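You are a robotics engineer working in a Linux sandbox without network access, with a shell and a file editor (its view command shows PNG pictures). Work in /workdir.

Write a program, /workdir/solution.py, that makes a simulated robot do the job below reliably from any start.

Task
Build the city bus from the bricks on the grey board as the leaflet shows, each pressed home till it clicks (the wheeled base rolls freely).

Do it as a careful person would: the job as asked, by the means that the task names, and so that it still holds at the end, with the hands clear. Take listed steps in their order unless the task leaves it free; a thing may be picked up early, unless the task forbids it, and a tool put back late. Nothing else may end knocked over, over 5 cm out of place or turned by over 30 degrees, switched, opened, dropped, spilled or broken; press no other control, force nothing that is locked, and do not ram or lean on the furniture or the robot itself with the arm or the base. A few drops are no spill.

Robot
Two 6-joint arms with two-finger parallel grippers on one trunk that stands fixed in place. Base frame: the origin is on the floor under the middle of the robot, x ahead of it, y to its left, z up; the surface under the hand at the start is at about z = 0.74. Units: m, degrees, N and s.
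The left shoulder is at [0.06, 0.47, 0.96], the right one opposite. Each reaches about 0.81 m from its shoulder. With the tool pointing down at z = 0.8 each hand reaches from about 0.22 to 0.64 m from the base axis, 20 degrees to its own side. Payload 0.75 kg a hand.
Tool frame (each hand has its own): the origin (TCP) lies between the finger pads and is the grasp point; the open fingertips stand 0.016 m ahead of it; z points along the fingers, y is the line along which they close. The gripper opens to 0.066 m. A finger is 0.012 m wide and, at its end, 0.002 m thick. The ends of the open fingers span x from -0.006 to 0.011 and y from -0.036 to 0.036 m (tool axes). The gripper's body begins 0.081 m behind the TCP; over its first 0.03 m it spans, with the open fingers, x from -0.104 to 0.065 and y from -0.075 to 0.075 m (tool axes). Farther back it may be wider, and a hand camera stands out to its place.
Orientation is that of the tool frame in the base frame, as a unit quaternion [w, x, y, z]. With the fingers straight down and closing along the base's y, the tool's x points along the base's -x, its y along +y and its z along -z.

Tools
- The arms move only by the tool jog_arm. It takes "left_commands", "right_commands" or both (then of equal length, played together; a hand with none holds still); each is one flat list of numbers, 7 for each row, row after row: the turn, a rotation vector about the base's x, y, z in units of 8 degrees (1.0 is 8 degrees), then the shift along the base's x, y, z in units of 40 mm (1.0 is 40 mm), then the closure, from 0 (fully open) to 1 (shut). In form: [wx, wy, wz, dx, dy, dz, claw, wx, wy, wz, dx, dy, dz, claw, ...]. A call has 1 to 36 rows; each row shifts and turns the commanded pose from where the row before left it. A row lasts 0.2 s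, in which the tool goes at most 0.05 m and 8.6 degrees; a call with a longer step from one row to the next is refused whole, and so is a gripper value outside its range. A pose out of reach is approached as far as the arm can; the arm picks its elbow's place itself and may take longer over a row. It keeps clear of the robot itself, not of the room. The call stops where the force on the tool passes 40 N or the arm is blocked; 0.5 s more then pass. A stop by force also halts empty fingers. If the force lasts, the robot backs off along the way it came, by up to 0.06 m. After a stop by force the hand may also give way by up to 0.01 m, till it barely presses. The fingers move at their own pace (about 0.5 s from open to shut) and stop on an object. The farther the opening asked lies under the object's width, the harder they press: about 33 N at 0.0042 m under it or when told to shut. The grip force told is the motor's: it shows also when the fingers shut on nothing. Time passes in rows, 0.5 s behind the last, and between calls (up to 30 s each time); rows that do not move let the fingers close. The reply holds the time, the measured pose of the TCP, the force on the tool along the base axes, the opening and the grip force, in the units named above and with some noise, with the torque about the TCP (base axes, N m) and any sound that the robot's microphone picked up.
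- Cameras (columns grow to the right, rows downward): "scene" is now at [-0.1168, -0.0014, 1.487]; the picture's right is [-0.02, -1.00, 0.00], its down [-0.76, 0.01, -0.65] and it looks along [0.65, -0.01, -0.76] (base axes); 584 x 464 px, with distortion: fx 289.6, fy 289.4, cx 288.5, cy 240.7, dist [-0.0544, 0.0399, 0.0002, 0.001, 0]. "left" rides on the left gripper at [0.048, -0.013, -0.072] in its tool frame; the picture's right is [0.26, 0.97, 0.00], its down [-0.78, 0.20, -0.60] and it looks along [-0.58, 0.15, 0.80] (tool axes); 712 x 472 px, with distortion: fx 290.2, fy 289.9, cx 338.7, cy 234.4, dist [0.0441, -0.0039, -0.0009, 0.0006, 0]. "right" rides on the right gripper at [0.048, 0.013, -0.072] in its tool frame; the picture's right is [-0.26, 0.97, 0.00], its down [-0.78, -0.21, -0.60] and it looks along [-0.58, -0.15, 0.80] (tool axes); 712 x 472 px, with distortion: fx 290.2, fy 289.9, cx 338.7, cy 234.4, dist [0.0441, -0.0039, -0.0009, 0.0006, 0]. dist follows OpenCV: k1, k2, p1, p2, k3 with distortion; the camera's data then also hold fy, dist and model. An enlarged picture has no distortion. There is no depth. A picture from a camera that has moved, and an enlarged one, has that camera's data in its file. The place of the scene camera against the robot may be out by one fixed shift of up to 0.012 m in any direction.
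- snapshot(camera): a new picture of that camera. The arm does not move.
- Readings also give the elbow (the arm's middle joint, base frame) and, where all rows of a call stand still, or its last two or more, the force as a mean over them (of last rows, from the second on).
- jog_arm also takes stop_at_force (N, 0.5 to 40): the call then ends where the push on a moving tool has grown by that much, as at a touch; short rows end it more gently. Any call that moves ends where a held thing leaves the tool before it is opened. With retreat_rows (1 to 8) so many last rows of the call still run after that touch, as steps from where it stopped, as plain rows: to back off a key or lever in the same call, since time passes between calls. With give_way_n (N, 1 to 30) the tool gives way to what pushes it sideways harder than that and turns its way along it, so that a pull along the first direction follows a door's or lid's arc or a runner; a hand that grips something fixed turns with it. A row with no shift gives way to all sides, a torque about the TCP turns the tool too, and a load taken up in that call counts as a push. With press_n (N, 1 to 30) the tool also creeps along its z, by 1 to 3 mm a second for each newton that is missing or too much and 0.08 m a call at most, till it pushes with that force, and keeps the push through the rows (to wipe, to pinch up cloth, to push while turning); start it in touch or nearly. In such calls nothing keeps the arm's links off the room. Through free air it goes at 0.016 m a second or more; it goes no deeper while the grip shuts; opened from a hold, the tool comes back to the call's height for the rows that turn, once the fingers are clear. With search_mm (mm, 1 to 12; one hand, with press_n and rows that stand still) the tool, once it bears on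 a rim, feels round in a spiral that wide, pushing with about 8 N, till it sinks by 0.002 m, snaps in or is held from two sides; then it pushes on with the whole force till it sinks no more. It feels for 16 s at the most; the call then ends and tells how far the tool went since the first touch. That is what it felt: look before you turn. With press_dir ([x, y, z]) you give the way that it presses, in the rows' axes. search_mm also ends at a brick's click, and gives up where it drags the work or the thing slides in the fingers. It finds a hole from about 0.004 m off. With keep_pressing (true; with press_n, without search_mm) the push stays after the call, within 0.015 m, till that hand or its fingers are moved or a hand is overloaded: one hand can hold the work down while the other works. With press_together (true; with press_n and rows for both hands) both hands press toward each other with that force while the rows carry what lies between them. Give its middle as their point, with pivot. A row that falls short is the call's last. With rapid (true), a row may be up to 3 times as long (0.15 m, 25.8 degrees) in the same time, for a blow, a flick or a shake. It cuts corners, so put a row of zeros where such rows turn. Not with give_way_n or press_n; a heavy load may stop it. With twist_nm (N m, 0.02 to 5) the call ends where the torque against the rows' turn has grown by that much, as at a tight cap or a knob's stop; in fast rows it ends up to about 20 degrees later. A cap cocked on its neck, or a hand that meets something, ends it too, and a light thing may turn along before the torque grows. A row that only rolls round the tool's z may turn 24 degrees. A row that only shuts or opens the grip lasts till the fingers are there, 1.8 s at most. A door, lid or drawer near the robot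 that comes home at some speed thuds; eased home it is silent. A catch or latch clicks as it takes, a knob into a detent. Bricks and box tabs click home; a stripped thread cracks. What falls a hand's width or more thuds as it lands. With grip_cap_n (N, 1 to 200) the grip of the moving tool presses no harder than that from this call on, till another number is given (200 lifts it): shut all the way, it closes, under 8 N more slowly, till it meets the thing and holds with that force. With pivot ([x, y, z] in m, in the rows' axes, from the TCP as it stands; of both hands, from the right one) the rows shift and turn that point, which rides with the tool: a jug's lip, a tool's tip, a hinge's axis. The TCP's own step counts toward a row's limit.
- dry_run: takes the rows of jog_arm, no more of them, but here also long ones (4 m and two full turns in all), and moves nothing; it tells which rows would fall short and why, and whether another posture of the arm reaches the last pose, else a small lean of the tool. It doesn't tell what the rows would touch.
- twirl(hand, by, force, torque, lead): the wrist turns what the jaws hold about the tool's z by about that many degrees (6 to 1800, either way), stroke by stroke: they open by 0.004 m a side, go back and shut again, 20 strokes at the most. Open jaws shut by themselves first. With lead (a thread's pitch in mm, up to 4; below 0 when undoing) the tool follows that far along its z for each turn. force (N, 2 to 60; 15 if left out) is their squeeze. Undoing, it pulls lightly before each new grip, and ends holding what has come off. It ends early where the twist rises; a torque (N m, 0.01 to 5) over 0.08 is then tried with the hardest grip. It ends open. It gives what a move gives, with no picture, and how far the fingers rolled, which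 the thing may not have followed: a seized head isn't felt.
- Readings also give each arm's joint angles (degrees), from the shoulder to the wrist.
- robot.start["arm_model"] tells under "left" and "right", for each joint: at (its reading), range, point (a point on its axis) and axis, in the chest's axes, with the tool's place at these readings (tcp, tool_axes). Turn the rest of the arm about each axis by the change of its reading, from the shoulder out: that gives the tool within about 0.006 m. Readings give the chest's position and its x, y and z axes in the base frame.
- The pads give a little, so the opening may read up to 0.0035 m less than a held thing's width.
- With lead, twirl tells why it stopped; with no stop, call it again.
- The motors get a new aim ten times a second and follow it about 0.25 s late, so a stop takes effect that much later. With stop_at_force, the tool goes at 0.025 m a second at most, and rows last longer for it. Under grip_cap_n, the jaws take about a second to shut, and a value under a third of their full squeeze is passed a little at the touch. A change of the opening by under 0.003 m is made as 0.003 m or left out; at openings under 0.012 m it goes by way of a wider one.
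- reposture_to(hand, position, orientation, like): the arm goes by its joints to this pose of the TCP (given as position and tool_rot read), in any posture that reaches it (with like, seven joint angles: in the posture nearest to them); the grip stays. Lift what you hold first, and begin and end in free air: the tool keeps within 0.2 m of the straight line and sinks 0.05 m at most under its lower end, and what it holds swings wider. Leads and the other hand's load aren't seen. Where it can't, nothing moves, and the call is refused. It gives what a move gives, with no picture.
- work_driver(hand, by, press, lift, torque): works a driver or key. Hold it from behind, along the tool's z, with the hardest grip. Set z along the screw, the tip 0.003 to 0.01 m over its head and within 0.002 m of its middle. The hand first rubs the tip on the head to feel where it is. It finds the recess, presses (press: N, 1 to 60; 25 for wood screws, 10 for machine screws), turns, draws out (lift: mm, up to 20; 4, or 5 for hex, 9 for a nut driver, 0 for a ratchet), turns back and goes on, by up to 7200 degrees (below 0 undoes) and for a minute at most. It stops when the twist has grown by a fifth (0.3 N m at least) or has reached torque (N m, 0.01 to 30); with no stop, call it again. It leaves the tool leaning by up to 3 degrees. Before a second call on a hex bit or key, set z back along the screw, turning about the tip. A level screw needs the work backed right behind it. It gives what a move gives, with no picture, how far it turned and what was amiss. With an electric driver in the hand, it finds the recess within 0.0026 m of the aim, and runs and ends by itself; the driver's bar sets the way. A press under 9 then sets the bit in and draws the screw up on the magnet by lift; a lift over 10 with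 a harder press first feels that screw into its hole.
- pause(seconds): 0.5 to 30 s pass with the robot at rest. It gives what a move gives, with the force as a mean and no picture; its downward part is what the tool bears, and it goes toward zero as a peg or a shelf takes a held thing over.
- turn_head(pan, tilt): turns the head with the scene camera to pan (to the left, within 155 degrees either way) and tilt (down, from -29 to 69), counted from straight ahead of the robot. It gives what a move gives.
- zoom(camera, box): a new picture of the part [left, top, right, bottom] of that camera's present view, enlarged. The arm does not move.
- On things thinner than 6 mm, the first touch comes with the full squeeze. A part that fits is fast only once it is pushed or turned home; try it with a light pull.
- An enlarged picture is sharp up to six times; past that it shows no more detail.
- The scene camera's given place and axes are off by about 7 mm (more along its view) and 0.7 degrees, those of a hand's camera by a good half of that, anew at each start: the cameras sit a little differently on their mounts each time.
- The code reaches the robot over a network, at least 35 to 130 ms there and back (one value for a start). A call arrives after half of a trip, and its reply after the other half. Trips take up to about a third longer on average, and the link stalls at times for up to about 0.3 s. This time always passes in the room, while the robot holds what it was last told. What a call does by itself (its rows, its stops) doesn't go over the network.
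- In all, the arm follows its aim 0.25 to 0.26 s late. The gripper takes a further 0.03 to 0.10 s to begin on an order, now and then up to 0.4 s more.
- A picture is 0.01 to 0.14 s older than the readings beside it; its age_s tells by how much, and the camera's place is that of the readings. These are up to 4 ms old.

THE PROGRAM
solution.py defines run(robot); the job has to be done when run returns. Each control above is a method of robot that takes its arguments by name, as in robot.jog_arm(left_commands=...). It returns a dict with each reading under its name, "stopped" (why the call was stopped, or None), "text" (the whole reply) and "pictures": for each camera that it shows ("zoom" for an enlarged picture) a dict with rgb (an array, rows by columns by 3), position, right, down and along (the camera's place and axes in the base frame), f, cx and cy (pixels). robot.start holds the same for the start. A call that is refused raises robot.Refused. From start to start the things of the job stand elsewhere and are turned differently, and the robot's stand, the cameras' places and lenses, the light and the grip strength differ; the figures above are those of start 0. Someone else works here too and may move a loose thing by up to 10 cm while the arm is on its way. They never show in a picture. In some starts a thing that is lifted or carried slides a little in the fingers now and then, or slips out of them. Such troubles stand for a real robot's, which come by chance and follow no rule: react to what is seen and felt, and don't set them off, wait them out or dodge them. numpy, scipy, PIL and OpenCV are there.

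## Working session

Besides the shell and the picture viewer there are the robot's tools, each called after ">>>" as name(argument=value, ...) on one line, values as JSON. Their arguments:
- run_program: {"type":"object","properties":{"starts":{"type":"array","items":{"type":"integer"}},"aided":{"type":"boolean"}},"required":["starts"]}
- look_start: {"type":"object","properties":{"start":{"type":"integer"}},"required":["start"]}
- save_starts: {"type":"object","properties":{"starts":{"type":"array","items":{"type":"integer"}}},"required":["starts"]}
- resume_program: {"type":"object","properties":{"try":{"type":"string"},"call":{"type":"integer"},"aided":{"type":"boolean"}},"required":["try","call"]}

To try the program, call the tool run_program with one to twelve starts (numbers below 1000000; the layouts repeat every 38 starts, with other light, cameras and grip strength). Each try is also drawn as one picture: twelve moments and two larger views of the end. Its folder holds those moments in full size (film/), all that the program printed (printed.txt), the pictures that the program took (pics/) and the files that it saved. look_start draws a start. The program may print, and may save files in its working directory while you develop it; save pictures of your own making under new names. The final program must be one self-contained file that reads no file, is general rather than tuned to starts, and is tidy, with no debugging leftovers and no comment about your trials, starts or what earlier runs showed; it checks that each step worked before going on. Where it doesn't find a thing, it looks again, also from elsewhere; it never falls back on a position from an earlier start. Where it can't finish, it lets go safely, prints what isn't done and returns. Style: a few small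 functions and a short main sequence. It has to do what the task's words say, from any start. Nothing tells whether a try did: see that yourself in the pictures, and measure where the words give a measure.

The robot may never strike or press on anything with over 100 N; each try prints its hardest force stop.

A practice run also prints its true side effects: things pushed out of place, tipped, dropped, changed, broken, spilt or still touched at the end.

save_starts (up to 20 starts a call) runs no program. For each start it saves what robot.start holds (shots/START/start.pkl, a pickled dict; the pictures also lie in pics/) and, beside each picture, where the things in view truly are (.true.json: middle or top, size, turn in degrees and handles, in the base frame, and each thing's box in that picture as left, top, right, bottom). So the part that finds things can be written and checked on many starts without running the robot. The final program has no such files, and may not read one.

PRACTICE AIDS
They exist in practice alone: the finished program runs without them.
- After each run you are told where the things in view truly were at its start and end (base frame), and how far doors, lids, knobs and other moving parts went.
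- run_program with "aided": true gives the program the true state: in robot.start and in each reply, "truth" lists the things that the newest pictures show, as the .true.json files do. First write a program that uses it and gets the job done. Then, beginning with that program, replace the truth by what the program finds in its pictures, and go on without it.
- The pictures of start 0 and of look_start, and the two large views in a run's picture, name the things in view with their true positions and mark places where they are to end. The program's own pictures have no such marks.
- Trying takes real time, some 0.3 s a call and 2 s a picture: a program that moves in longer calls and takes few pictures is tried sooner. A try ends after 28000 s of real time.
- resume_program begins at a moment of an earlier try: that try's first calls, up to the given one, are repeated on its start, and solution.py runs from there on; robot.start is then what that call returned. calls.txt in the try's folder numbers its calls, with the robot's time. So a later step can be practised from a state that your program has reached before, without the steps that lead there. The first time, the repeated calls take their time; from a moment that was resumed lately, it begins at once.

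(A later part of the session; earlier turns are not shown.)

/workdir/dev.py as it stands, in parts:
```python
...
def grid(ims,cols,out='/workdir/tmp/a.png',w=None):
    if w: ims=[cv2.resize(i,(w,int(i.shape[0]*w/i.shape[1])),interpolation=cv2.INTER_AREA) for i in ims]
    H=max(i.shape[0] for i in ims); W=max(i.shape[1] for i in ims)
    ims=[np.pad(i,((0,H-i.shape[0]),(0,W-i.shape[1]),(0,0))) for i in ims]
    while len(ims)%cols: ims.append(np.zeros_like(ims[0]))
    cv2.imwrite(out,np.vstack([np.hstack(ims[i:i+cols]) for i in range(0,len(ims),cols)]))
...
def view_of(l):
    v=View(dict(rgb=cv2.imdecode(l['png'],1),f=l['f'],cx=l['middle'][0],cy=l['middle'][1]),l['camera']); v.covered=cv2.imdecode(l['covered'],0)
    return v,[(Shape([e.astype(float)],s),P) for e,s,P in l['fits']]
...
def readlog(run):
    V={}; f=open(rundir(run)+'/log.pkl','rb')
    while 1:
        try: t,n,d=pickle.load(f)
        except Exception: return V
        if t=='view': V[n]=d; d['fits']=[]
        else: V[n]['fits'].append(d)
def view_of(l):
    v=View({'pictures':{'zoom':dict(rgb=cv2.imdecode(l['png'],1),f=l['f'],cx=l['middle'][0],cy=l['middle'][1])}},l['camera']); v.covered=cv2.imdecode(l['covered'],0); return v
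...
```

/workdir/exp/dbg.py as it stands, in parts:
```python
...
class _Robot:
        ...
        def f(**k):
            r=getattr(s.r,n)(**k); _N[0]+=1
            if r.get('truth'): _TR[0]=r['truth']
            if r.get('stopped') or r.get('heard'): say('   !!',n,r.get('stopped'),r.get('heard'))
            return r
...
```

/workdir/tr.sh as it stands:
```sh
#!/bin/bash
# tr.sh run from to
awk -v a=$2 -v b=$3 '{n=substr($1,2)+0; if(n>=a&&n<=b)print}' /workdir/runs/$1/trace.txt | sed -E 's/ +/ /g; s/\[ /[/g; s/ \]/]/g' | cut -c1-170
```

```bash
cd /workdir && cat src/f_plan.py
```

```text
# ---------------------------------------------------------------- planning

EXTRA_MOVE, HOPELESS = 7, 80
ELBOW_ROOM = 0.03


@dataclass
class Grip:
    """The tool's pose in a piece's frame, the width and depth that it takes, and how awkward that is."""
    pose: np.ndarray
    width: float
    depth: float
    bother: float

    def opening(self):
        return min(OPEN, self.width + 0.014)


@dataclass(order=True)
class Move:
    """An arm takes a piece to a place on the board or, with none given, to its place on the bus."""
    cost: float
    arm: Arm = field(compare=False)
    piece: Thing = field(compare=False)
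    grip: Grip = field(compare=False)
    place: np.ndarray = field(compare=False, default=None)


def facing(up):
    """The four quarter turns that bring z to a direction."""
    return [turn for turn in QUARTER_TURNS if turn[:3, 2] @ up > 0.5]


def grips(kind, up):
    """The ways to take a piece that lies with a given side up."""
    middle, size = kind.handle()
    for turn in facing(up):
        length, width, height = abs(size @ turn[:3, :3])
        for tilt, shift in lattice(range(-50, 51, 10), (-0.2, 0, 0.2) if length > 0.06 else [0]):
            depth = min(0.014, height - 0.0018 - 0.0001 * abs(tilt))
            tips = frame(middle) @ turn @ frame((shift * length, 0, height / 2 - depth), tilt * Y)
            if width < OPEN:
                on_slope = kind is BONNET and width < 0.06
                yield Grip(tips @ DOWN @ frame(-TIP), width, depth, abs(tilt) / 20 + abs(shift) * 5 + 30 * on_slope)


def next_up(kind, up):
    """The side that a piece should have up after one more quarter turn towards standing upright."""
    if kind.handle()[1][0] > OPEN:
        return Z if up[2] > 0 or up[0] else X
    return -Y if up[2] < 0 else Z


def onward_grips(kind, up):
    """The grips with which a piece can be tipped to its next side or, standing upright, pressed home."""
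    if up[2] > 0:
        width = kind.handle()[1][0 if kind is BONNET else 1]
        return [grip for grip in grips(kind, up) if grip.bother == 0 and np.isclose(grip.width, width)]
    return [grip for grip in grips(kind, up) if grip.pose[:3, 2] @ next_up(kind, up) < -0.6]


def standoff(tools):
    """Where the hand stands to look before it takes a piece."""
    return frame(0.035 * Z) @ tools @ frame(-0.05 * Z)


def hand_points(width):
    """Points over the fingers, and just under the gripper's body and camera."""
    blades = [np.linspace(hull[:4], hull[4:], 7).reshape(-1, 3) for hull in finger_hulls(width + 0.001)[:2]]
    body = lattice(np.linspace(-0.104, 0.065, 6), np.linspace(-0.075, 0.075, 5), [-0.078])
    return np.vstack([*blades, body, lattice([0.065], (-0.03, 0, 0.03), [-0.06])])


def box_points(kind):
    middle, size = kind.shape.box()
    return middle + size * lattice(*(np.linspace(-0.5, 0.5, 2 + int(side / 0.02)) for side in size * (1, 1, 0)))


def box_of(thing, margin=0.0):
    middle, size = thing.kind.shape.box()
    return thing.pose @ frame(middle), size / 2 + margin


def own_box(piece):
    middle, size = piece.kind.handle()
    return piece.pose @ frame(middle), size / 2


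def obstacles(table, piece=None):
    """Boxes round the other things, the board, the table and the leaflet's side of it."""
    around = [(frame((0, 0, TABLE - 1)), 1), (table.board.pose @ frame(1.275 * X), 1), box_of(table.board)]
    return around + [box_of(thing, 0.012 if thing.kind.wheeled else 0.004) for thing in table.besides(piece)]


def clearances(poses, points, boxes):
    """For each box and each pose, how near to the box the points come that ride with the pose."""
    points = np.c_[points, np.ones(len(points))].T.astype(np.float32)
    return np.array([(abs((inv(box) @ poses)[:, :3].astype(np.float32) @ points) - np.reshape(half, (-1, 1)))
                     .max(1).min(1) for box, half in boxes]).reshape(len(boxes), len(poses))


def crowding(distances, scale):
    return 6 * np.exp(-np.maximum(distances / scale, -9)).sum(0)


def effort(arm, grip, poses, boxes):
    """How hard it is for an arm to hold a piece with a grip, for each of some poses of the piece."""
    tools = poses @ grip.pose
    cost = grip.bother + arm.strain(tools) + arm.strain(standoff(tools))
    within = cost < HOPELESS
    cost[within] += crowding(clearances(tools[within], hand_points(grip.opening()), boxes), 0.003)
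    return cost


def seatings(arm, buses, step, tool):
    """Each way round that a piece can sit, with the strain of holding it there on buses at some poses."""
    for turn in step.kind.turns:
        seat = step.pose @ frame(turn=turn * Z)
        hand = seat @ tool
        if step.kind is not ROOF or abs(hand[1, 1]) > 0.7:
            blindness = 2 - 20 * norm((hand @ arm.mount)[:2, 3])
            yield arm.strain(buses @ hand) + arm.strain(frame(0.05 * Z) @ buses @ hand) + blindness, seat


def seating_strain(arm, buses, step, grip):
    return np.min([strain for strain, _ in seatings(arm, buses, step, grip.pose)], axis=0)


def gaps(kind, poses, things):
    """Seen from above, how near a piece at each of some poses comes to each of some things."""
    return clearances(poses, box_points(kind), [box_of(thing, Z) for thing in things])


def overhang(table, kind, poses):
    """Grows as a piece at some poses nears the board's edge."""
    inside = table.inside_board((poses[:, :3, :3] @ box_points(kind).T + poses[:, :3, 3:]).transpose(2, 0, 1))
    on, beside = (crowding(side.min(0, keepdims=True) - 0.008, 0.006) for side in (inside, -inside))
    return on if kind.wheeled else np.minimum(on, beside + 4)


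def places(table, kind, up):
    """Poses all over the board, and just beside it, for a piece with a given side up."""
    middle, size = kind.shape.box()
    spots = lattice(np.arange(-0.12, 0.13, 0.015), np.arange(-0.45, 0.46, 0.03), [size @ abs(up) / 2])
    spots[abs(spots[:, 1]) > BOARD.shape.box()[1][1] / 2, 2] -= BOARD_HEIGHT
    turns = [frame(turn=yaw * Z) @ inv(facing(up)[0]) @ frame(-middle) for yaw in range(0, 360, 15)]
    return (np.array([table.board.pose @ frame(spot) for spot in spots])[:, None] @ turns).reshape(-1, 4, 4)


def hand_over(table):
    """The room, as large as the base, at the near edge of the board where both arms reach."""
    return Thing(BASE, frame((table.board.pose[0, 3] - 0.135, 0, TABLE), 90 * Z))


def site_costs(builder, table, poses):
    """How badly some poses suit the bus: it should stand across the builder's reach, away from the hand-over."""
    bus, outward = table.bus(), (poses[:, :3, 3] - builder.shoulder) * (1, 1, 0)
    strains = [seating_strain(builder, poses, step, onward_grips(step.kind, Z)[0]) for step in LEAFLET[3:]]
    return (np.mean(strains, axis=0) + overhang(table, bus.kind, poses)
            + 25 * (unit(outward) * poses[:, :3, 0]).sum(1) ** 2 + 1500 * (norm(outward, axis=1) - 0.48) ** 2
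            + crowding(np.maximum(gaps(bus.kind, poses, table.besides(bus)) - ELBOW_ROOM, 0), 0.015)
            + crowding(gaps(bus.kind, poses, [hand_over(table)]) - 2 * ELBOW_ROOM, 0.025))


def best_carry(arms, table, piece, choice, poses, costs):
    """The cheapest way to bring a piece, with one of some grips, to one of some poses."""
    boxes, good = obstacles(table, piece), costs < costs.min() + 25
    picks = sorted(Move(effort(arm, grip, piece.pose[None], boxes + [own_box(piece)])[0], arm, piece, grip)
                   for arm in arms for grip in choice)[:40]
    for move in picks:
        totals = move.cost + costs[good] + effort(move.arm, move.grip, poses[good], boxes)
        move.cost, move.place = totals.min(), poses[good][totals.argmin()]
    return min(picks)


def detour(arms, table, piece, up, spared):
    """The best way to set a piece down with a given side up, well off some things, where it can be taken further."""
    kind, now = piece.kind, uppermost(piece.pose)
    poses = places(table, kind, up)
    costs = (overhang(table, kind, poses) + crowding(gaps(kind, poses, table.besides(piece)) - 0.015, 0.01)
             + crowding(gaps(kind, poses, spared) - 1.3 * ELBOW_ROOM, 0.01))
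    poses, costs = poses[costs < costs.min() + 15], costs[costs < costs.min() + 15]
    costs += np.min([effort(arm, grip, poses, obstacles(table, piece)) + 2 * EXTRA_MOVE * arms.index(arm)
                     for arm in (arms[:1] if now[2] > 0 else arms) for grip in onward_grips(kind, up)], axis=0)
    choice = list(grips(kind, now)) if up @ now else onward_grips(kind, now)
    return best_carry(arms, table, piece, choice, poses, costs + EXTRA_MOVE)


def advance(arms, table, piece):
    """The best way to get on with a piece: onto the bus, tipped over, or first to a handier place."""
    up, bus = uppermost(piece.pose), table.bus()
    shifted = detour(arms, table, piece, up, [bus])
    if up[2] <= 0:
        shifted.cost += 3 * EXTRA_MOVE
        return min(shifted, detour(arms, table, piece, next_up(piece.kind, up), [bus]))
    boxes, step = obstacles(table, piece) + [own_box(piece)], LEAFLET[table.steps]
    return min(shifted, *(Move(effort(arms[0], grip, piece.pose[None], boxes)[0]
                               + seating_strain(arms[0], bus.pose, step, grip), arms[0], piece, grip)
                          for grip in onward_grips(piece.kind, up)))


def prepare_site(arms, table):
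    """The move, if one is needed, that makes room at a good site for the bus or brings the bus there."""
    bus = table.bus()
    sites = np.concatenate([[bus.pose], places(table, bus.kind, Z)])
    costs = site_costs(arms[0], table, sites)
    costs[0] -= HOPELESS if table.steps else EXTRA_MOVE
    move = best_carry(arms, table, bus, list(grips(bus.kind, Z)), sites, 3 * costs) if costs.argmin() else None
    site = move.place if move else bus.pose
    for piece in table.besides(bus):
        if (move or not table.steps) and gaps(bus.kind, site[None], [piece]) < 0.8 * ELBOW_ROOM:
            return detour(arms, table, piece, uppermost(piece.pose), [Thing(BASE, site), hand_over(table)])
    return move


def choices(arms, table, pieces):
    """Moves in the order of preference: ready the site, get on with a piece, or clear away what hems it in."""
    yield prepare_site(arms, table)
    for piece in pieces:
        yield advance(arms, table, piece)
    for piece, other in itertools.product(pieces, table.besides(table.bus())):
        if other is not piece and gaps(piece.kind, piece.pose[None], [other]) < ELBOW_ROOM:
            yield detour(arms, table, other, uppermost(other.pose), [table.bus(), piece])


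def next_move(arms, table):
    kind = LEAFLET[table.steps].kind
    pieces = [thing for thing in table.things if thing.kind is kind]
    if not pieces:
        raise Setback(f"{kind} is not in sight")
    pieces.sort(key=lambda piece: norm(piece.middle() - arms[0].shoulder))
    tried = []
    for move in filter(None, choices(arms, table, pieces)):
        if move.cost < 2 * HOPELESS:
            return move
        tried.append(move)
    if min(tried).cost > 12 * HOPELESS:
        raise Setback(f"neither hand gets at {kind}")
    return min(tried)
```

```bash
cd /workdir && cat src/g_skills.py src/h_main.py
```

```text
# ---------------------------------------------------------------- handling

def travel(arm, table, goal):
    """Moves to a pose, lifting the hand and its load no higher than the things on the way require."""
    start, boxes = arm.pose(), [box_of(thing) for thing in table.things + [table.board]]
    points = np.vstack([hand_points(arm.width())]
                       + [carry(arm.load.pose, box_points(piece.kind)) for piece in arm.held()])
    for level in np.arange(min(start[2, 3], goal[2, 3]), TABLE + 0.3, 0.01):
        ends = [moved(pose, max(level - pose[2, 3], 0) * Z) for pose in (start, goal)]
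        way = arm.corrected(arm.between(*arm.angles(np.array(ends)), np.linspace(0, 1, 25)))
        if clearances(way, points, boxes).min() > 0.018:
            break
    arm.go(*[end for end, pose in zip(ends, (start, goal)) if end[2, 3] > pose[2, 3] + 0.002], goal, learn=False)


def locate(view, table, thing, reach, guesses=()):
    """A thing's pose in a hand's picture, near where it is thought to be."""
    fit = view.find(thing.kind.shape, [thing.pose, *guesses], reach, bodies(table.besides(thing)))
    shift, turn = gap(thing.pose, fit.pose)
    if fit.score < FOUND - 0.05 or norm(shift) > reach + 0.01 or norm(turn) > 13:
        raise Setback(f"{thing.kind} is not where it was")
    return fit.pose


def look_past_load(arm):
    """Measures anew how the load sits in the fingers, and gives the rest of the picture."""
    view = arm.look()
    for piece in arm.held():
        part = view.favouring(piece.kind.colour)
        fit = part.find(piece.kind.shape, [piece.pose], 0.008)
        if fit.score < FOUND + 0.1:
            tool = arm.pose() @ frame(TIP - 0.004 * Z)
            swung = [moved(piece.pose, turn=angle * tool[:3, 1], about=tool[:3, 3]) for angle in range(-90, 91, 6)]
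            fit = max(fit, part.find(piece.kind.shape, swung, 0.015, keep=8))
        if fit.score < FOUND - 0.1:
            raise Setback(f"{piece.kind} has shifted in the fingers")
        arm.load.pose = inv(arm.pose()) @ fit.pose
        view.paint(view.covered, carry(fit.pose, 1.03 * piece.kind.shape.points), 1)
    return view


def sight(arm, table, thing):
    """Finds a thing from afar with the hand's camera and takes the arm's bearings from it."""
    reach, arm.doubt = arm.doubt, UNSURE
    guesses = [moved(thing.pose, rise * Z, yaw * Z) for rise, yaw in lattice((-0.012, 0, 0.012), (-4, 0, 4))]
    top = frame(thing.kind.shape.box()[0] + uppermost(thing.pose) * thing.kind.shape.box()[1] / 2)
    arm.anchor(locate(look_past_load(arm), table, thing, reach, guesses) @ top, thing.pose @ top, (0.4, 0.4, 1))
    arm.doubt = SURE


def watch(arm, table, thing):
    """Follows a thing from close by."""
    pose = locate(look_past_load(arm), table, thing, 0.01)
    if arm.load and (norm(gap(pose, levelled(pose))[1]) > 8 or pose[2, 3] > thing.pose[2, 3] + 0.007):
        raise Setback(f"{thing.kind} does not stand on its wheels")
    thing.pose = pose


def hover(arm, table, thing, aim, offset):
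    """Comes to rest at an offset from an aim, which follows what the camera sees."""
    for _ in range(4):
        arm.come(moved(aim(), offset))
        watch(arm, table, thing)
        shift, turn = gap(arm.pose(), moved(aim(), offset))
        if norm(shift * (1, 1, 0.6)) < 0.0016 and norm(turn) < 1.5:
            return


def pick(arm, table, piece, grip):
    """Lowers the fingers round a piece, shuts them and lifts it."""
    def aim():
        return piece.pose @ grip.pose

    arm.claw = 1 - grip.opening() / OPEN
    height, surveyed = piece.body().points[:, 2].max() + 0.006 - carry(aim(), TIP)[2], piece.pose
    travel(arm, table, standoff(moved(aim(), (height - 0.02) * Z)))
    sight(arm, table, piece)
    for _ in range(6):
        hover(arm, table, piece, aim, height * Z)
        arm.come(aim(), height, learn=False)
        watch(arm, table, piece)
        if all(abs(gap(aim(), arm.pose())[0]) < (0.004, 0.004, grip.depth / 5)):
            break
    else:
        raise Setback(f"the fingers do not get round {piece.kind}")
    arm.grip(0)
    if abs(arm.width() - grip.width) > 0.005:
        raise Setback(f"the fingers missed {piece.kind}")
    arm.load = Thing(piece.kind, inv(arm.pose()) @ piece.pose)
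    arm.anchor(piece.pose, surveyed, 0.7)
    piece.pose = surveyed
    table.things.remove(piece)
    arm.go(moved(arm.pose(), 0.028 * Z))
    look_past_load(arm)


def let_go(arm, table, opening):
    """Opens the fingers without any push on the load, and draws them off it."""
    arm.push(0)
    table.things += arm.held()
    arm.load = None
    arm.grip(opening)
    arm.go(moved(arm.pose(), 0.03 * Z))


def put(arm, table, place, opening):
    """Lowers the load to a place until the table bears it."""
    tool = place @ inv(arm.load.pose)
    travel(arm, table, moved(tool, 0.035 * Z))
    arm.go(moved(tool, 0.018 * Z))
    with suppress(Setback):
        look_past_load(arm)
    tool = place @ inv(arm.load.pose)
    for height in np.arange(0.006, -0.025, -0.004):
        before = arm.pose()[2, 3]
        arm.go(moved(tool, height * Z), learn=False)
        if arm.pose()[2, 3] > max(before - 0.0015, tool[2, 3] + height + 0.003):
            break
    let_go(arm, table, opening)


def misfit(arm, bus, seat):
    """How far the points of the load's underside are from their places on the bus."""
    underside = box_points(arm.load.kind) * (1, 1, 0)
    return carry(arm.held()[0].pose, underside) - carry(bus.pose @ seat, underside)


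def press(arm, clicks, limit):
    """Pushes ever harder until so many bricks sit home."""
    with suppress(Setback):
        for force in (12, 17, 22, 26, 30, 33, 36):
            if arm.link.clicks < clicks and force <= limit:
                arm.push(force)


def takes_hold(arm, table, seat, sunk):
    """Presses the load on; true if it clicks, sinks below a height or holds against a light pull."""
    press(arm, table.steps + 1, arm.load.kind.bears)
    if arm.link.clicks > table.steps:
        return True
    bus, pressed = table.bus(), arm.pose()
    with suppress(Setback):
        watch(arm, table, bus)
    if misfit(arm, bus, seat)[:, 2].mean() < sunk:
        return True
    arm.push(0)
    arm.go(moved(arm.pose(), 0.008 * Z), learn=False)
    watch(arm, table, bus)
    if stuck := arm.link.clicks > table.steps or misfit(arm, bus, seat)[:, 2].min() < STUD_HEIGHT:
        arm.go(pressed, learn=False)
    return stuck


def attach(arm, table, grip):
    """Sets the load on its studs, anew as long as it lands on their tops, and presses it home."""
    def aim():
        slide = arm.load.pose @ grip.pose
        if norm(carry(slide, TIP) - TIP) > 0.009 or norm(turn_of(slide)) > 9:
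            raise Setback(f"{step.kind} sits askew in the fingers")
        return bus.pose @ seat @ inv(arm.load.pose)

    bus, step, nudge = table.bus(), LEAFLET[table.steps], 0
    _, seat = min(seatings(arm, bus.pose, step, inv(arm.load.pose)), key=lambda seating: seating[0])
    clear_of_neighbour = 0.003 * bus.pose[:3, 0] * (step.kind in (BONNET, ROOF))
    travel(arm, table, moved(aim(), 0.05 * Z))
    sight(arm, table, bus)
    for attempt in range(12):
        hover(arm, table, bus, aim, 0.012 * Z + clear_of_neighbour)
        arm.come(moved(aim(), 0.001 * Z + nudge), learn=False)
        arm.push(6)
        watch(arm, table, bus)
        errors, leeway = misfit(arm, bus, seat), 0.00012 * attempt
        engaged = norm(errors[:, :2], axis=1).max() < 0.0011 + leeway and errors[:, 2].mean() < 0.0045 + leeway
        if (engaged or arm.link.clicks > table.steps) and takes_hold(arm, table, seat, 0.0028 + leeway):
            break
        arm.push(0)
        nudge = 0.0006 * (attempt > 2) * frame(turn=137 * attempt * Z)[:3, 0] - errors.mean(0) * (0.4, 0.4, 0)
    else:
        raise Setback(f"{step.kind} does not go onto its studs")
    table.steps += 1
    bus.kind, arm.load = BUSES[table.steps], None
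    let_go(arm, table, grip.opening())
    watch(arm, table, bus)


def tamp(arm, table, step):
    """Presses a piece of the bus with the shut fingertips, if they can get at it."""
    def aim():
        return bus.pose @ tools[costs.argmin()]

    bus, top = table.bus(), step.pose @ frame(step.kind.shape.box()[1] * Z)
    tools = top @ np.array(facing(Z)) @ DOWN @ frame(-TIP)
    others = [box_of(other) for other in LEAFLET[:table.steps] if other is not step]
    costs = arm.strain(bus.pose @ tools) + crowding(clearances(tools, hand_points(0), others), 0.001)
    if costs.min() < HOPELESS / 2:
        arm.claw = 0.6
        travel(arm, table, moved(aim(), 0.05 * Z))
        sight(arm, table, bus)
        arm.claw = 1
        hover(arm, table, bus, aim, 0.009 * Z)
        arm.come(moved(aim(), -0.004 * Z), learn=False)
        arm.push(6)
        press(arm, table.steps, step.kind.bears + 4)
        let_go(arm, table, 0)


# ---------------------------------------------------------------- the job

MOST_MOVES, MOST_SETBACKS = 60, 16


def withdraw(arm, table):
    travel(arm, table, arm.corrected(arm.home))
    arm.park()


@contextmanager
def outing(arm, table, refuge=None, opening=OPEN):
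    """Whatever happens inside, the arm ends empty and parked; a load that is left over goes to the refuge."""
    try:
        yield
    finally:
        with suppress(Setback):
            if arm.load and arm.width() > 0.005:
                put(arm, table, refuge, opening)
        with suppress(Setback):
            if arm.claw == 1:
                let_go(arm, table, min(opening, arm.width() + 0.016))
        for _ in range(3):
            with suppress(Setback):
                withdraw(arm, table)
                break


def look_around(arms, table):
    """Surveys the table with the head's camera and, while something needed is missing, with those of the hands."""
    table.survey(table.head, table.things)
    needed = {BUSES[table.steps], *(step.kind for step in LEAFLET[table.steps:][:1])}
    for side, ahead in lattice((0.3, -0.3, 0.05), (-0.12, 0.02)):
        if not needed <= {thing.kind for thing in table.things}:
            arm = min(arms, key=lambda arm: abs(arm.shoulder[1] - side))
            with outing(arm, table):
                arm.claw = 0
                travel(arm, table, frame((table.board.pose[0, 3] + ahead - 0.08 * (side == 0.05), side, 0.96)) @ DOWN)
                table.survey(Gaze(arm.look))


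def firm_up(arm, table):
    """Presses the pieces of the bus, last first, until every one has clicked."""
    with outing(arm, table):
        for step in reversed(LEAFLET[:table.steps]):
            if arm.link.clicks < table.steps:
                tamp(arm, table, step)


def carry_out(move, table):
    """Makes one move; after a setback, the things that it concerned have to be found afresh."""
    arm, opening = move.arm, move.grip.opening()
    try:
        with outing(arm, table, move.piece.pose, opening):
            pick(arm, table, move.piece, move.grip)
            if move.place is None:
                attach(arm, table, move.grip)
            else:
                put(arm, table, move.place, opening)
    except Setback:
        table.things = [thing for thing in table.things if thing.kind.colour not in (move.piece.kind.colour, "black")]
        raise


def build(arms, table):
    """Works through the leaflet, looking anew before each move."""
    setbacks, firmed = 0, Counter()
    for _ in range(MOST_MOVES):
        try:
            look_around(arms, table)
            if table.link.clicks < table.steps and firmed[table.steps] < 2:
                firmed[table.steps] += 1
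                firm_up(arms[0], table)
            elif table.steps < len(LEAFLET):
                carry_out(next_move(arms, table), table)
            else:
                return
        except Setback as setback:
            print(f"Setback: {setback}.")
            if (setbacks := setbacks + 1) == MOST_SETBACKS:
                return


def report(table):
    faults = [f"{step.kind} is not on the bus" for step in LEAFLET[table.steps:]]
    if table.link.clicks < table.steps:
        faults.append(f"{table.steps - table.link.clicks} of the pieces on the bus did not click home")
    if BUSES[table.steps] in table.missing():
        faults.append("the bus is not seen standing as built")
    print(f"Not done: {'; '.join(faults)}." if faults else "The bus is built, and every piece has clicked home.")


def run(robot):
    link = Link(robot)
    arms, table = [Arm(link, side) for side in ("right", "left")], Table(link)
    try:
        for arm in arms:
            arm.park()
            arm.calibrate()
        table.find_board()
        build(arms, table)
    except Setback as setback:
        print(f"Setback: {setback}.")
    report(table)
```

```bash
cd /workdir && cat dev.py see.py ed.py t.sh sum.sh tmp/t9.py tmp/t10.py
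```

```text
import glob, pickle, sys, time, json
for f in sorted(glob.glob('/workdir/src/[a-y]_*.py')): exec(compile(open(f).read(), f, 'exec'))
np.set_printoptions(precision=2, suppress=True, linewidth=200)
def draw(v, shape, pose, im=None, others=None, col=(0,255,0), up=2):
    if im is None: im=cv2.resize(v.rgb[:,:,::-1],None,fx=up,fy=up,interpolation=cv2.INTER_CUBIC)
    e=v.visible(shape,pose,others or Shape())
    if len(e)==0: return im
    for p in v.trace(e,pose)[1]:
        cv2.circle(im,tuple(np.round(((p+0.5)*up-0.5)*8).astype(int)),6,col,-1,cv2.LINE_AA,3)
    return im
def grid(ims,cols,out='/workdir/tmp/a.png',w=None):
    if w: ims=[cv2.resize(i,(w,int(i.shape[0]*w/i.shape[1])),interpolation=cv2.INTER_AREA) for i in ims]
    H=max(i.shape[0] for i in ims); W=max(i.shape[1] for i in ims)
    ims=[np.pad(i,((0,H-i.shape[0]),(0,W-i.shape[1]),(0,0))) for i in ims]
    while len(ims)%cols: ims.append(np.zeros_like(ims[0]))
    cv2.imwrite(out,np.vstack([np.hstack(ims[i:i+cols]) for i in range(0,len(ims),cols)]))
SH={'black wheeled base':base_shape(),'blue one-by-eight brick':brick_shape(8,1,BRICK),'red two-by-four sloped brick':slope_shape(),
 'yellow one-by-four window frame':window_shape(),'white one-by-four window frame':window_shape(),'red four-by-four building plate':brick_shape(4,4,PLATE),'yellow one-by-two brick':brick_shape(2,1,BRICK)}
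def tpose(t):
    return frame((*t['centre'][:2],t['foot_top_z'][0]),(0,0,t['yaw']+(90 if 'slope' in t['name'] else 0)))
def load(run):
    L=pickle.load(open(f'/workdir/runs/{run}/log.pkl','rb')); return L
def view_of(l):
    v=View(dict(rgb=cv2.imdecode(l['png'],1),f=l['f'],cx=l['middle'][0],cy=l['middle'][1]),l['camera']); v.covered=cv2.imdecode(l['covered'],0)
    return v,[(Shape([e.astype(float)],s),P) for e,s,P in l['fits']]
def pic(l):
    z=dict(l['pic']); z['rgb']=cv2.imdecode(z['rgb'],1); return z
class Fake:
    """replays scene zooms of run 010 by warping the stored pictures"""
    def __init__(s,n):
        s.start=pickle.load(open(f'/workdir/shots/{n}/start.pkl','rb')); L=[l for l in load(f'010_start{n}') if 'pic' in l]; s.P=[pic(l) for l in L]; s.truth=L[0]['truth']; s.n=0
    def turn_head(s,**k): return {}
    def zoom(s,camera,box):
        s.n+=1; W=s.P[0]; k=584/(box[2]-box[0]); z=dict(W,f=W['f']*k,cx=(W['cx']-box[0])*k,cy=(W['cy']-box[1])*k); out=np.zeros((464,584,3),np.uint8)
        K=lambda p:np.array([[p['f'],0,p['cx']],[0,p['f'],p['cy']],[0,0,1]])@np.array([p[a] for a in('right','down','along')])
        def cost(p):
            c=K(p)@inv(K(z))@(292,232,1); return norm(c[:2]/c[2]-(292,232))/150+abs(np.log(p['f']/z['f']))*2
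        for p in sorted(s.P,key=cost)[::-1]: cv2.warpPerspective(p['rgb'],K(z)@inv(K(p)),(584,464),out,cv2.INTER_CUBIC,cv2.BORDER_TRANSPARENT)
        z['rgb']=out; return {'pictures':{'zoom':z}}
def sub(f,a,b):
    s=open(f).read(); assert s.count(a)==1,(f,a,s.count(a)); open(f,'w').write(s.replace(a,b))
KINDS=[*BUSES,BEAM,BONNET,SIDE_WINDOW,END_WINDOW,ROOF,SIGN]
def rundir(run): return glob.glob(f'/workdir/runs/{run}*')[0] if 'start' not in run else f'/workdir/runs/{run}'
def readlog(run):
    V={}; f=open(rundir(run)+'/log.pkl','rb')
    while 1:
        try: t,n,d=pickle.load(f)
        except Exception: return V
        if t=='view': V[n]=d; d['fits']=[]
        else: V[n]['fits'].append(d)
def view_of(l):
    v=View({'pictures':{'zoom':dict(rgb=cv2.imdecode(l['png'],1),f=l['f'],cx=l['middle'][0],cy=l['middle'][1])}},l['camera']); v.covered=cv2.imdecode(l['covered'],0); return v
def others_of(f): return bodies([Thing(KINDS[k],p) for k,p in f['others']])
def mm(T): return '%s%s'%((T[:3,3]*1000).round(1),turn_of(T).round(1))
# see.py run cols width raw|fit n...
exec(open('/workdir/dev.py').read())
V=readlog(sys.argv[1]); ims=[]; ns=[]
for a in sys.argv[5:]:
    lo,hi=(a.split('-')*2)[:2]; ns+=[n for n in V if int(lo)<=n<=int(hi)]
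for n in ns:
    v=view_of(V[n]); im=cv2.resize(v.rgb[:,:,::-1],None,fx=2,fy=2,interpolation=cv2.INTER_CUBIC); im=np.uint8(255*(im/255.)**.7)
    if sys.argv[4]=='fit':
        for i,f in enumerate(V[n]['fits']): draw(v,KINDS[f['kind']].shape,f['pose'],im,others_of(f),[(0,255,0),(255,255,0),(255,0,255)][i%3])
    cv2.putText(im,str(n),(10,60),0,2,(0,255,255),4); ims.append(im)
grid(ims,int(sys.argv[2]),w=int(sys.argv[3])); print(ns)
def sub(f,a,b):
    s=open(f).read(); assert s.count(a)==1,(f,a,s.count(a)); open(f,'w').write(s.replace(a,b))
#!/bin/bash
./tr.sh $1 $2 $3 | uniq | sed -E 's/ F\[[^]]* ([-0-9.]+)\]/ Fz\1/; s/ sag .*//' | cut -c1-${4:-125}
#!/bin/bash
# sum.sh rundir... : one line per run
for r in "$@"; do python - "$r" <<'PY'
import sys,re
o=''
for l in open(sys.argv[1]+'/trace.txt'):
    n=l[1:l.find(']')]
    if m:=re.search(r'MOVE step (\d+) (\w)\w+ the (\w\w\w)',l): o+=' | %s%s%s%s@%s'%(m[1],m[2].upper(),m[3],'' if 'None' in l else '>',n)
    elif m:=re.search(r'misfit (\S+) \[ *\S+ +\S+ +(\S+?) ?\]',l): o+=' %s/%s'%(m[1],m[2])
    elif '!!' in l: o+=' '+l.split(None,3)[3].strip().replace('None ','').replace('click','C')[:70]
    elif 'SETBACK' in l: o+=' **%s@%s**'%(l.split('SETBACK')[1].strip()[:60],n)
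    elif re.search(r'missing \[.+\]',l): o+=' MISSING'+l.split('missing')[1].strip()
    elif re.search(r'\] +(tamp|nudge)',l): o+=' '+l.split()[1]
    elif 'Error' in l: o+=' '+l.strip()
print(sys.argv[1].split('/')[-1],o)
PY
done
exec(open('dev.py').read())
f0=View.find; S=[]
def f1(s,*a,**k): r=f0(s,*a,**k); S.append('%.2f/%d'%(r.score,max(r.merit,-999))); return r
View.find=f1
ims=[]
for n in map(int,sys.argv[1:]):
    R=Fake(n); t=time.time(); S.clear(); R.Refused=KeyError; T=Table(Link(R)); T.find_board(); t1=time.time(); T.survey(T.head); print(n,'board',T.board.pose[:3,3]*1000,'t %.1f %.1f'%(t1-t,time.time()-t1),'pics',R.n,'n',len(T.things))
    S.clear(); t1=time.time(); T.survey(T.head,T.things); print('    again %.1f'%(time.time()-t1),len(T.things),' '.join(S))
    o=[]
    for th in T.things:
        c=carry(th.pose,th.kind.shape.box()[0]); u=min(R.truth,key=lambda u:norm(c-u['centre'])); o.append('%s %s %d/%d'%(th.kind.colour[:3],((c-u['centre'])*1000).round().astype(int).tolist(),np.degrees(np.arccos(min(1,th.pose[2,2]))),u['tilt']))
    print('   ','; '.join(o))
    for y in(.25,-.3):
        v=T.head.at(np.array([.47,y,.75]),.58); im=None
        for th in T.things+[T.board]: im=draw(v,th.kind.shape,th.pose,im,up=1)
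        ims.append(im[40:400])
grid(ims,2 if len(ims)<7 else 4)
exec(open('dev.py').read())
K={'black wheeled base':BASE,'blue one-by-eight brick':BEAM,'red two-by-four sloped brick':BONNET,'yellow one-by-four window frame':SIDE_WINDOW,'white one-by-four window frame':END_WINDOW,'red four-by-four building plate':ROOF,'yellow one-by-two brick':SIGN}
class R: pass
ims=[]
for s in map(int,sys.argv[2:]):
    th=json.load(open(f'shots/{s}/pics/000_scene.true.json'))['things']
    for h in('left','right'):
        for t in json.load(open(f'shots/{s}/pics/000_{h}.true.json'))['things']:
            if not any(t['centre']==u['centre'] for u in th): th.append(t)
    R.start=pickle.load(open(f'shots/{s}/start.pkl','rb')); arms=[Arm(R,h) for h in('right','left')]
    T=Table.__new__(Table); T.steps=0; T.things=[]
    for t in th:
        if t['name'] in K:
            k=K[t['name']]; P=tpose(t)
            if t['tilt']>45: P=frame(t['centre'],t['yaw']*Z)@frame(turn=90*X)@frame(-k.shape.box()[0])
            elif t['tilt']>2: P[2,3]=.746
            T.things.append(Thing(k,P))
        if 'board' in t['name']: T.board=Thing(BOARD,frame((*t['centre'][:2],.746),(t['yaw']%180-90)*Z))
    im=np.full((300,640,3),255,np.uint8); px=lambda p:(int(320-p[1]*560),int(300-(p[0]-0.2)*560))
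    def show(t,fill=True,col=None):
        h=cv2.convexHull(np.int32([px(p) for p in t.body().points])); col=col or {'bla':(0,0,0),'blu':(255,0,0),'red':(0,0,255),'yel':(0,200,255),'whi':(200,100,200),'gre':(220,220,220)}[t.kind.colour[:3]]
        cv2.fillConvexPoly(im,h,col) if fill else cv2.polylines(im,[h],True,col,2)
    for t in [T.board]+T.things: show(t,col=(130,130,130) if t.kind is BASE else None)
    for y in(-.47,.47):
        for r in (.48,.595): cv2.circle(im,px((.06,y)),int(r*560),(0,150,0),1)
    out=[]; t0=time.time()
    for i in range(24):
        if T.steps==10: break
        m=next_move(arms,T); tilt=np.degrees(np.arccos(min(1,-(m.piece.pose@m.grip.pose)[2,2])))
        out.append('%s%s%s%s:%d'%(m.arm.side[0].upper(),m.piece.kind.colour[:3],'' if m.place is None else '>','t%d'%round(tilt) if tilt>1 else '',m.cost))
        if m.place is None: T.things.remove(m.piece); T.steps+=1; T.bus().kind=BUSES[T.steps]
        else: m.piece.pose=m.place; show(m.piece,False)
    print(s,'%ds'%(time.time()-t0),' '.join(out),flush=True); cv2.putText(im,str(s),(5,20),0,.6,(0,0,0),1); ims.append(im)
grid(ims,3,sys.argv[1])
```

```bash
cd /workdir && ./sum.sh runs/015_* | cut -c1-2600; ls runs/015_start10 runs/015_start10/pics | tail -12
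```

```text
015_start10  | 0Rred>@21 | 0Ryel>@51 | 0Rbla>@77 | 0Rblu@103 0.2/3.4 C | 1Lblu>@136 | 1Rblu@167 0.1/3.6 C | 2Rred@204 0.8/3.9 C | 3Ryel@236 0.6/1.2 C | 4Lyel>@264 | 4Ryel@294 0.3/3.2 C | 5Lwhi>@323 | 5Rwhi@350 0.4/2.3 C | 6Lwhi>@379 | 6Rwhi@410 0.9/4.7 1.1/2.1 C | 7Rred@444 stopped in row 22 (right hand): the held thing left the tool; the comm **the right arm was stopped: stopped in row 22 (right hand): t@454** MISSING['the red 4x4 plate'] clicks 7 steps 7 | 7Lred>@465 MISSING['the red 4x4 plate'] clicks 7 steps 7 | 7Rred@494 **the right hand came down on something@511** MISSING['the red 4x4 plate'] clicks 7 steps 7 | 7Rred@530 **the right hand came down on something@544** MISSING['the red 4x4 plate'] clicks 7 steps 7 | 7Rred@560 **the right hand came down on something@573** MISSING['the red 4x4 plate'] clicks 7 steps 7 | 7Rred@592 stopped in row 10 (right hand): the held thing left the tool; the comm **the right arm was stopped: stopped in row 10 (right hand): t@602**
015_start12  | 0Rbla>@21 | 0Rblu@93 1.5/4.4 0.7/3.1 C | 1Lblu>@135 | 1Rblu>@163 | 1Rblu@196 0.5/4. C | 2Rred@229 0.8/3.8 C | 3Ryel@262 0.3/2.2 C | 4Lyel>@290 | 4Ryel@322 **the yellow window sits askew in the fingers@335** | 4Ryel@354 0.4/1.8 C | 5Lwhi>@382 | 5Rwhi@414 0.9/4.5 1.1/4.4 1.0/2.7 tamp C | 6Lwhi>@473 | 6Rwhi@499 C 0.4/0.1 | 7Rred@530 stopped in row 5 (right hand): the held thing left the tool; the comma **the right arm was stopped: stopped in row 5 (right hand): th@545** MISSING['the red 4x4 plate'] clicks 7 steps 7 | 7Lred>@557 MISSING['the red 4x4 plate'] clicks 7 steps 7 | 7Rred@583 **the right hand came down on something@603** stopped in row 17 (right hand): the held thing left the tool; the comm **the right arm was stopped: stopped in row 17 (right hand): t@604** MISSING['the red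 4x4 plate'] clicks 7 steps 7 | 7Rbla>@616 **the black wheeled base is not where it was@620** MISSING['the red 4x4 plate'] clicks 7 steps 7 | 7Rbla>@627 **the black wheeled base is not where it was@631**
015_start18  | 0Rred>@21 | 0Rbla>@51 | 0Rblu@81 1.7/4.2 0.9/3.1 C | 1Lblu>@119 | 1Rblu@152 2.8/5. 0.3/3.9 C | 2Rred>@193 | 2Rred@223 0.8/3.8 C | 3Ryel@254 0.9/4.7 1.2/4.6 0.8/2.7 **the black wheeled base is not where it was@286** tamp tamp stopped in row 2 (right hand): the force on the tool passed its limit  **the right arm was stopped: stopped in row 2 (right hand): th@333** tamp tamp tamp tamp stopped in row 2 (right hand): the force on the tool passed its limit  **the right arm was stopped: stopped in row 2 (right hand): th@398** tamp stopped in row 2 (right hand): the force on the tool passed its limit  **the right arm was stopped: stopped in row 2 (right hand): th@420** tamp | 4Lyel>@433 | 4Ryel@462 **the fingers do not get round the yellow window@502** | 4Ryel@511 1.2/2.5 0.3/1.1 0.2/-1.1 tamp tamp tamp tamp tamp tamp C tamp C | 5Lwhi>@640 | 5Rwhi@673 0.5/0.5 C | 6Lwhi>@703 | 6Rwhi@729 1.1/3.8 0.8/4. 0.9/3.3 0.6/12.3 0.5/0.2 C | 7Rred@780 1.0/4.7 0.4/3.3 0.3/0.7 C | 8Lred>@830 | 8Rred@857 0.2/2.7 0.2/1.2 tamp C | 9Lyel>@915 | 9Ryel@947 0.9/4.1 1.5/3.9 1.4/11.5 0.3/1.7 C
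015_start19  | 0Rbla>@21 | 0Rblu@53 0.9/3.1 C | 1Lblu>@85 | 1Rblu@116 0.1/3.4 C | 2Rred@149 1.6/4.3 1.5/4.3 0.6/3.3 C | 3Ryel@194 0.9/4. 0.9/4. 1.1/9. 0.6/1.3 C | 4Lyel>@235 | 4Ryel@263 0.2/1.1 C | 5Lwhi>@291 | 5Rwhi@317 0.5/4.1 0.5/3.8 1.1/13.8 0.3/0.2 C | 6Lwhi>@358 | 6Rwhi@389 0.6/1.8 C | 7Rred@420 0.2/2.9 C | 8Lred>@455 | 8Rred@481 stopped in row 8 (right hand): the held thing left the tool; the comma **the right arm was stopped: stopped in row 8 (right hand): th@492** MISSING['the red 4x4 plate'] clicks 8 steps 8 **zoom was refused: 475.0 is not a number from 0 to 472@505** MISSING['the red 4x4 plate'] clicks 8 steps 8 **zoom was refused: 475.0 is not a number from 0 to 472@514** MISSING['the red 4x4 plate'] clicks 8 steps 8 **zoom was refused: 475.0 is not a number from 0 to 472@523** MISSING['the red 4x4 plate'] clicks 8 steps 8 **zoom was refused: 475.0 is not a number from 0 to 472@532**
015_start6  | 0Rred>@21 | 0Rred>@50 | 0Rbla>@79 | 0Rblu@141 1.0/3.1 0.8/0.3 tamp C | 1Lblu>@202 | 1Rblu@232 0.8/5.3 0.3/3.9 C | 2Rred@270 0.6/3.7 C | 3Ryel>@305 | 3Ryel@337 0.8/3.1 C | 4Lyel>@367 | 4Ryel@395 0.2/2.7 C | 5Lwhi>@423 | 5Rwhi@453 0.7/0.7 C | 6Lwhi>@482 | 6Rwhi@510 0.7/0.4 C | 7Rred@538 0.1/4.1 stopped in row 2 (right hand): the force on the tool passed its limit  **the right arm was stopped: stopped in row 2 (right hand): th@560** | 8Lred>@571 | 8Rred@603 0.2/2.7 C | 9Lyel>@641 | 9Ryel@670 0.3/0.4 C
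015_start8  | 0Rbla>@21 | 0Rblu@50 0.2/2.9 C | 1Lblu>@86 **the fingers do not get round the blue 1x8 brick@120** | 1Lblu>@128 | 1Rblu@158 0.3/3.2 C | 2Rred@189 0.2/3.3 C | 3Ryel@221 0.1/2.8 C | 4Lyel>@253 | 4Ryel@279 0.0/2.7 C | 5Lwhi>@310 | 5Rwhi@339 1.1/4.2 1.1/4.2 0.7/12.8 0.3/2.5 C | 6Lwhi>@382 | 6Rwhi@410 0.3/1.2 C | 7Rred@442 0.1/2.9 C | 8Lred>@477 | 8Rred@503 1.0/3.9 C | 9Lyel>@544 | 9Ryel@570 0.3/2. C
643_zoom.json
643_zoom.png
644_zoom.json
644_zoom.png
647_zoom.json
647_zoom.png
649_zoom.json
649_zoom.png
651_zoom.json
651_zoom.png
654_zoom.json
654_zoom.png
```

```bash
cd /workdir && ./t.sh 015_start10 444 466 150; ./t.sh 015_start12 530 557 150; ./t.sh 015_start19 481 500 150
```

```text
[444] fit black 0.77/1110 [-11.1 -8.5 13.6][0.4 -0. 0.1]
[444] survey missing [] clicks 7 steps 7
[444] MOVE step 7 right the red 4x4 plate cost 16 at [470.6 -415.1 744.4][6.1 -2.3 32.7] to None w64 bother 0.0 t1198 cpu228
[444] pick
[445] GO [0.7 0.3 1.4] [0.3 -0.3 0.2] Fz2.3 w65.9
[446] fit red 0.72/290 [1.3 -1.2 -1.1][-2.3 1.8 -0.7]
[446] anchor [24.5 -3.3 1.2] [-0. 0.9 4.2] q [3. -62. 100. 10. 50. 57.]
[447] go [1.3 -0.6 2.1] [-0. -0.6 0.2] Fz4.7 w65.9
[448] fit red 0.79/344 [-0.5 -0.9 1.7][0.5 0.7 -0.2]
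[449] GO [0.1 0.3 0.7] [-0. 0.1 -0.2] Fz5.2 w65.9
[450] fit red 0.80/344 [-0.1 -0.2 -0.1][-0.1 -0. -0.1]
[451] grip 0 Fz8.7 w62.7 32.5
[451] anchor [24.3 -1.9 -0.2] [-0.1 0.4 4.3] q [4. -50. 101. 11. 38. 58.]
[452] go [0.8 -0.3 3.1] [-0.2 -0.3 0.] Fz-8.7 w62.7
[453] fit red 0.81/342 [0.4 -0.2 0.1][-0. -0.3 0.1]
[453] attach
[454] !! jog_arm stopped in row 22 (right hand): the held thing left the tool; the commanded pose is now the measured one None
[454] SETBACK the right arm was stopped: stopped in row 22 (right hand): the held thing left the tool; the commanded pose is now the measured one
[454] let_go
[455] push 0 [1. 0.6 1.8] Fz-2.3 w0.0
[456] grip 16 Fz-2.2 w16.0 0.2
[457] go [3.1 0.2 9.1] [0.4 -1. 0.1] Fz-5.4 w16.0
[457] withdraw
[458] GO [2.8 0.8 11.9] [1.2 -0.6 -0.4] Fz-0.1 w16.0
[464] fit black 0.66/835 [17.2 2.4 26.2][0.4 -0.5 -59.5]
[465] fit red 0.78/367 [-1. -2. 5.][-1.5 -8. 19.9]
[465] fit red 0.72/94 [1.3 -13.4 5.2][5.9 114.5 -0.5]
[465] fit red 0.72/94 [13.5 0.1 6.6][-24.6 3.8 3.2]
[465] fit red 0.93/151 [-1.1 1.8 0.4][-1.5 7.9 -19.9]
[465] survey missing ['the red 4x4 plate'] clicks 7 steps 7
[465] MOVE step 7 left the red 4x4 plate cost 41 at [394.6 212.4 745.2][-1.5 -8. 19.9] to [470.2 -72.2 746.][-0. -0. 105.3] w64 bother 2.5 t1257 cpu24
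[465] pick
[466] GO [4.3 0.5 2.1] [0.5 -0.9 -0.4] Fz2.4 w65.9
[530] fit black 0.70/991 [-1.4 -3.6 -3.9][0. -0.4 0.1]
[530] survey missing [] clicks 7 steps 7
[530] MOVE step 7 right the red 4x4 plate cost 16 at [405.2 -423. 746.][0. -0. 75.] to None w64 bother 0.0 t1468 cpu302
[530] pick
[531] GO [-4.1 0.9 -0.9] [0.2 0.3 -0.3] Fz2.6 w65.5
[532] fit red 0.76/329 [-0.7 0.7 -1.][-0.2 1.7 -0.7]
[532] anchor [-11.4 0.6 0.9] [-1.2 0.2 4.] q [6. -66. 106. 3. 49. 113.]
[533] go [0.9 0.9 1.4] [-0.1 -0.2 0.1] Fz4.9 w65.5
[534] fit red 0.82/366 [-1. -0.5 0.9][-0.2 0.2 -0.2]
[535] go [-0.3 -1.1 0.7] [-0. 0.1 0.1] Fz4.2 w65.5
[536] fit red 0.82/367 [0.1 0.4 0.2][0. -0. -0.]
[537] GO [0.7 -0.6 0.4] [-0.2 -0.1 0.] Fz4.7 w65.5
[538] fit red 0.84/375 [-0.2 -0.2 -0.1][0.1 0.1 -0.]
[539] grip 0 Fz5.8 w62.8 26.9
[539] anchor [-11.5 1.8 -0.2] [-1. 0.2 4.2] q [6. -54. 108. 2. 35. 114.]
[540] go [2. -0.9 4.6] [-0.2 -0.9 -0.1] Fz-8.3 w62.8
[541] fit red 0.86/380 [0. -0.6 -0.1][-0. -0.3 0.]
[541] attach
[543] GO [-0.7 0.5 -3.4] [0.2 0.3 -0.3] Fz-0.9 w62.8
[544] fit red 0.84/366 [0. -0.1 0.1][0.1 0. -0.1]
[544] fit black 0.70/237 [3.8 -0.3 0.4][-0.1 -1.6 0.8]
[544] anchor [-12.3 1.3 -0.1] [-1.6 0.4 3.4] q [8. -42. 54. 1. 78. -77.]
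[545] !! jog_arm stopped in row 5 (right hand): the held thing left the tool; the commanded pose is now the measured one None
[545] SETBACK the right arm was stopped: stopped in row 5 (right hand): the held thing left the tool; the commanded pose is now the measured one
[545] let_go
[546] push 0 [0.4 -0.1 0.5] Fz-4.9 w0.0
[547] grip 16 Fz-4.5 w16.0 0.0
[548] go [3.8 0.2 4.8] [0.1 -0.8 0.] Fz-6.4 w16.0
[548] withdraw
[549] GO [3.8 1.7 12.3] [-1.1 -1.1 0.2] Fz0.7 w16.0
[555] fit black 0.61/732 [35.3 -2.1 7.6][0.1 0.1 89.8]
[556] fit red 0.73/292 [11.7 5. -10.9][0. 0.2 19.5]
[556] fit red 0.76/111 [-3. -0.6 7.3][6.4 114.9 4.1]
[556] fit red 0.76/111 [0.6 -2. 2.3][-25. 1.4 6.3]
[556] fit red 0.89/114 [11.3 -4.6 14.1][0.1 -0.5 -19.5]
[557] fit red 0.11/-209 [13. -16.4 5.][-2.8 6.7 -1.3]
[557] fit red 0.24/-41 [4.7 8.9 19.6][3.9 87.5 -7.6]
[557] fit red 0.23/-46 [-9.4 -18. 9.5][-1.2 7.3 1.3]
[557] fit red 0.20/-48 [8. 13.2 -5.][-1.8 -1.2 0.9]
[557] survey missing ['the red 4x4 plate'] clicks 7 steps 7
[557] MOVE step 7 left the red 4x4 plate cost 40 at [530.7 289.7 746.][0. 0. 19.5] to [386.1 -15.3 746.][0. -0. -91.1] w64 bother 0.5 t1558 cpu328
[557] pick
[481] fit black 0.75/1263 [-3.3 -10.9 -12.8][0.7 -0.2 0.]
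[481] survey missing [] clicks 8 steps 8
[481] MOVE step 8 right the red 4x4 plate cost 20 at [327. 13. 745.2][-0.5 -0.3 -2.9] to None w64 bother 0.0 t1326 cpu272
[481] pick
[482] GO [-0.1 -1.1 -2.5] [-0.1 0.1 0.1] Fz-0.6 w66.0
[483] fit red 0.69/268 [-6.5 5.1 -0.9][-0.1 -0.4 -0.3]
[483] anchor [-11.5 13.5 1.5] [2. -0.4 -2.5] q [59. -31. 47. -3. 75. -30.]
[484] go [-0.4 0.8 -1.4] [0. 0.2 -0.1] Fz3.4 w66.0
[485] fit red 0.77/328 [-0.7 0.5 0.3][-0.1 0. 0.3]
[486] GO [-0. -0.8 0.4] [-0. -0.1 0.1] Fz3.4 w66.0
[487] fit red 0.76/317 [0.1 0.1 0.2][0.1 0.1 0.1]
[488] grip 0 Fz5. w62.7 31.8
[488] anchor [-10.9 12.9 1.1] [1.9 -0.4 -2.8] q [60. -25. 49. -3. 66. -28.]
[489] go [0.9 0.2 -1.] [0. -0.3 -0.] Fz-7.3 w62.7
[490] fit red 0.76/307 [0.8 -0.1 -0.][0. 0. 0.]
[490] attach
[492] !! jog_arm stopped in row 8 (right hand): the held thing left the tool; the commanded pose is now the measured one None
[492] SETBACK the right arm was stopped: stopped in row 8 (right hand): the held thing left the tool; the commanded pose is now the measured one
[492] let_go
[493] push 0 [1. 0.1 1.5] Fz-4.2 w0.0
[494] grip 16 Fz-1.4 w15.9 0.1
[495] go [1.9 0.7 8.6] [0.1 -1. 0.4] Fz-5.9 w15.9
[495] withdraw
[496] GO [3. 2.2 11.] [1. -0.4 -0.5] Fz1.7 w15.9
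```

```bash
cd /workdir && cat > tmp/t20.py <<'E'
exec(open('dev.py').read())
ims=[]
for run,ns in (('015_start10',(464,)),('015_start10',range(606,616)),('015_start12',(555,)),('015_start12',range(610,617)),('015_start19',range(497,504))):
    V=readlog(run)
    for n in ns:
        if n in V and any(f['kind']<11 for f in V[n]['fits']):
            v=view_of(V[n]); im=cv2.resize(v.rgb[:,:,::-1],None,fx=1.2,fy=1.2,interpolation=cv2.INTER_CUBIC); cv2.putText(im,run[4:]+' %d'%n,(10,30),0,1,(0,255,255),2); ims.append(im)
            print(run,n,[(t['name'][:9],t['centre'],t['tilt'],t['yaw']) for t in V[n]['truth'] if 'plate' in t['name'] or 'base' in t['name']])
grid(ims,3,w=600)
E
python tmp/t20.py
```

```text
015_start10 464 [('black whe', [0.535, -0.282, 0.764], 0, -60.0), ('red four-', [0.374, 0.203, 0.751], 8, -70.0), ('red four-', [0.508, -0.241, 0.845], 0, -153.0)]
015_start12 555 [('black whe', [0.576, -0.345, 0.764], 0, -90.0), ('red four-', [0.544, 0.291, 0.751], 0, 19.0), ('red four-', [0.575, -0.389, 0.845], 0, 1.0)]
015_start12 614 [('black whe', [0.576, -0.213, 0.764], 0, -90.0), ('red four-', [0.439, -0.105, 0.751], 0, -91.0), ('red four-', [0.558, -0.257, 0.845], 0, 14.0)]
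015_start19 502 [('black whe', [0.513, -0.247, 0.764], 0, 87.0), ('red four-', [0.502, -0.218, 0.845], 0, -180.0), ('red four-', [0.51, -0.295, 0.841], 0, 87.0)]
015_start19 503 [('black whe', [0.513, -0.247, 0.764], 0, 87.0), ('red four-', [0.502, -0.218, 0.845], 0, -180.0), ('red four-', [0.51, -0.295, 0.841], 0, 87.0)]
```

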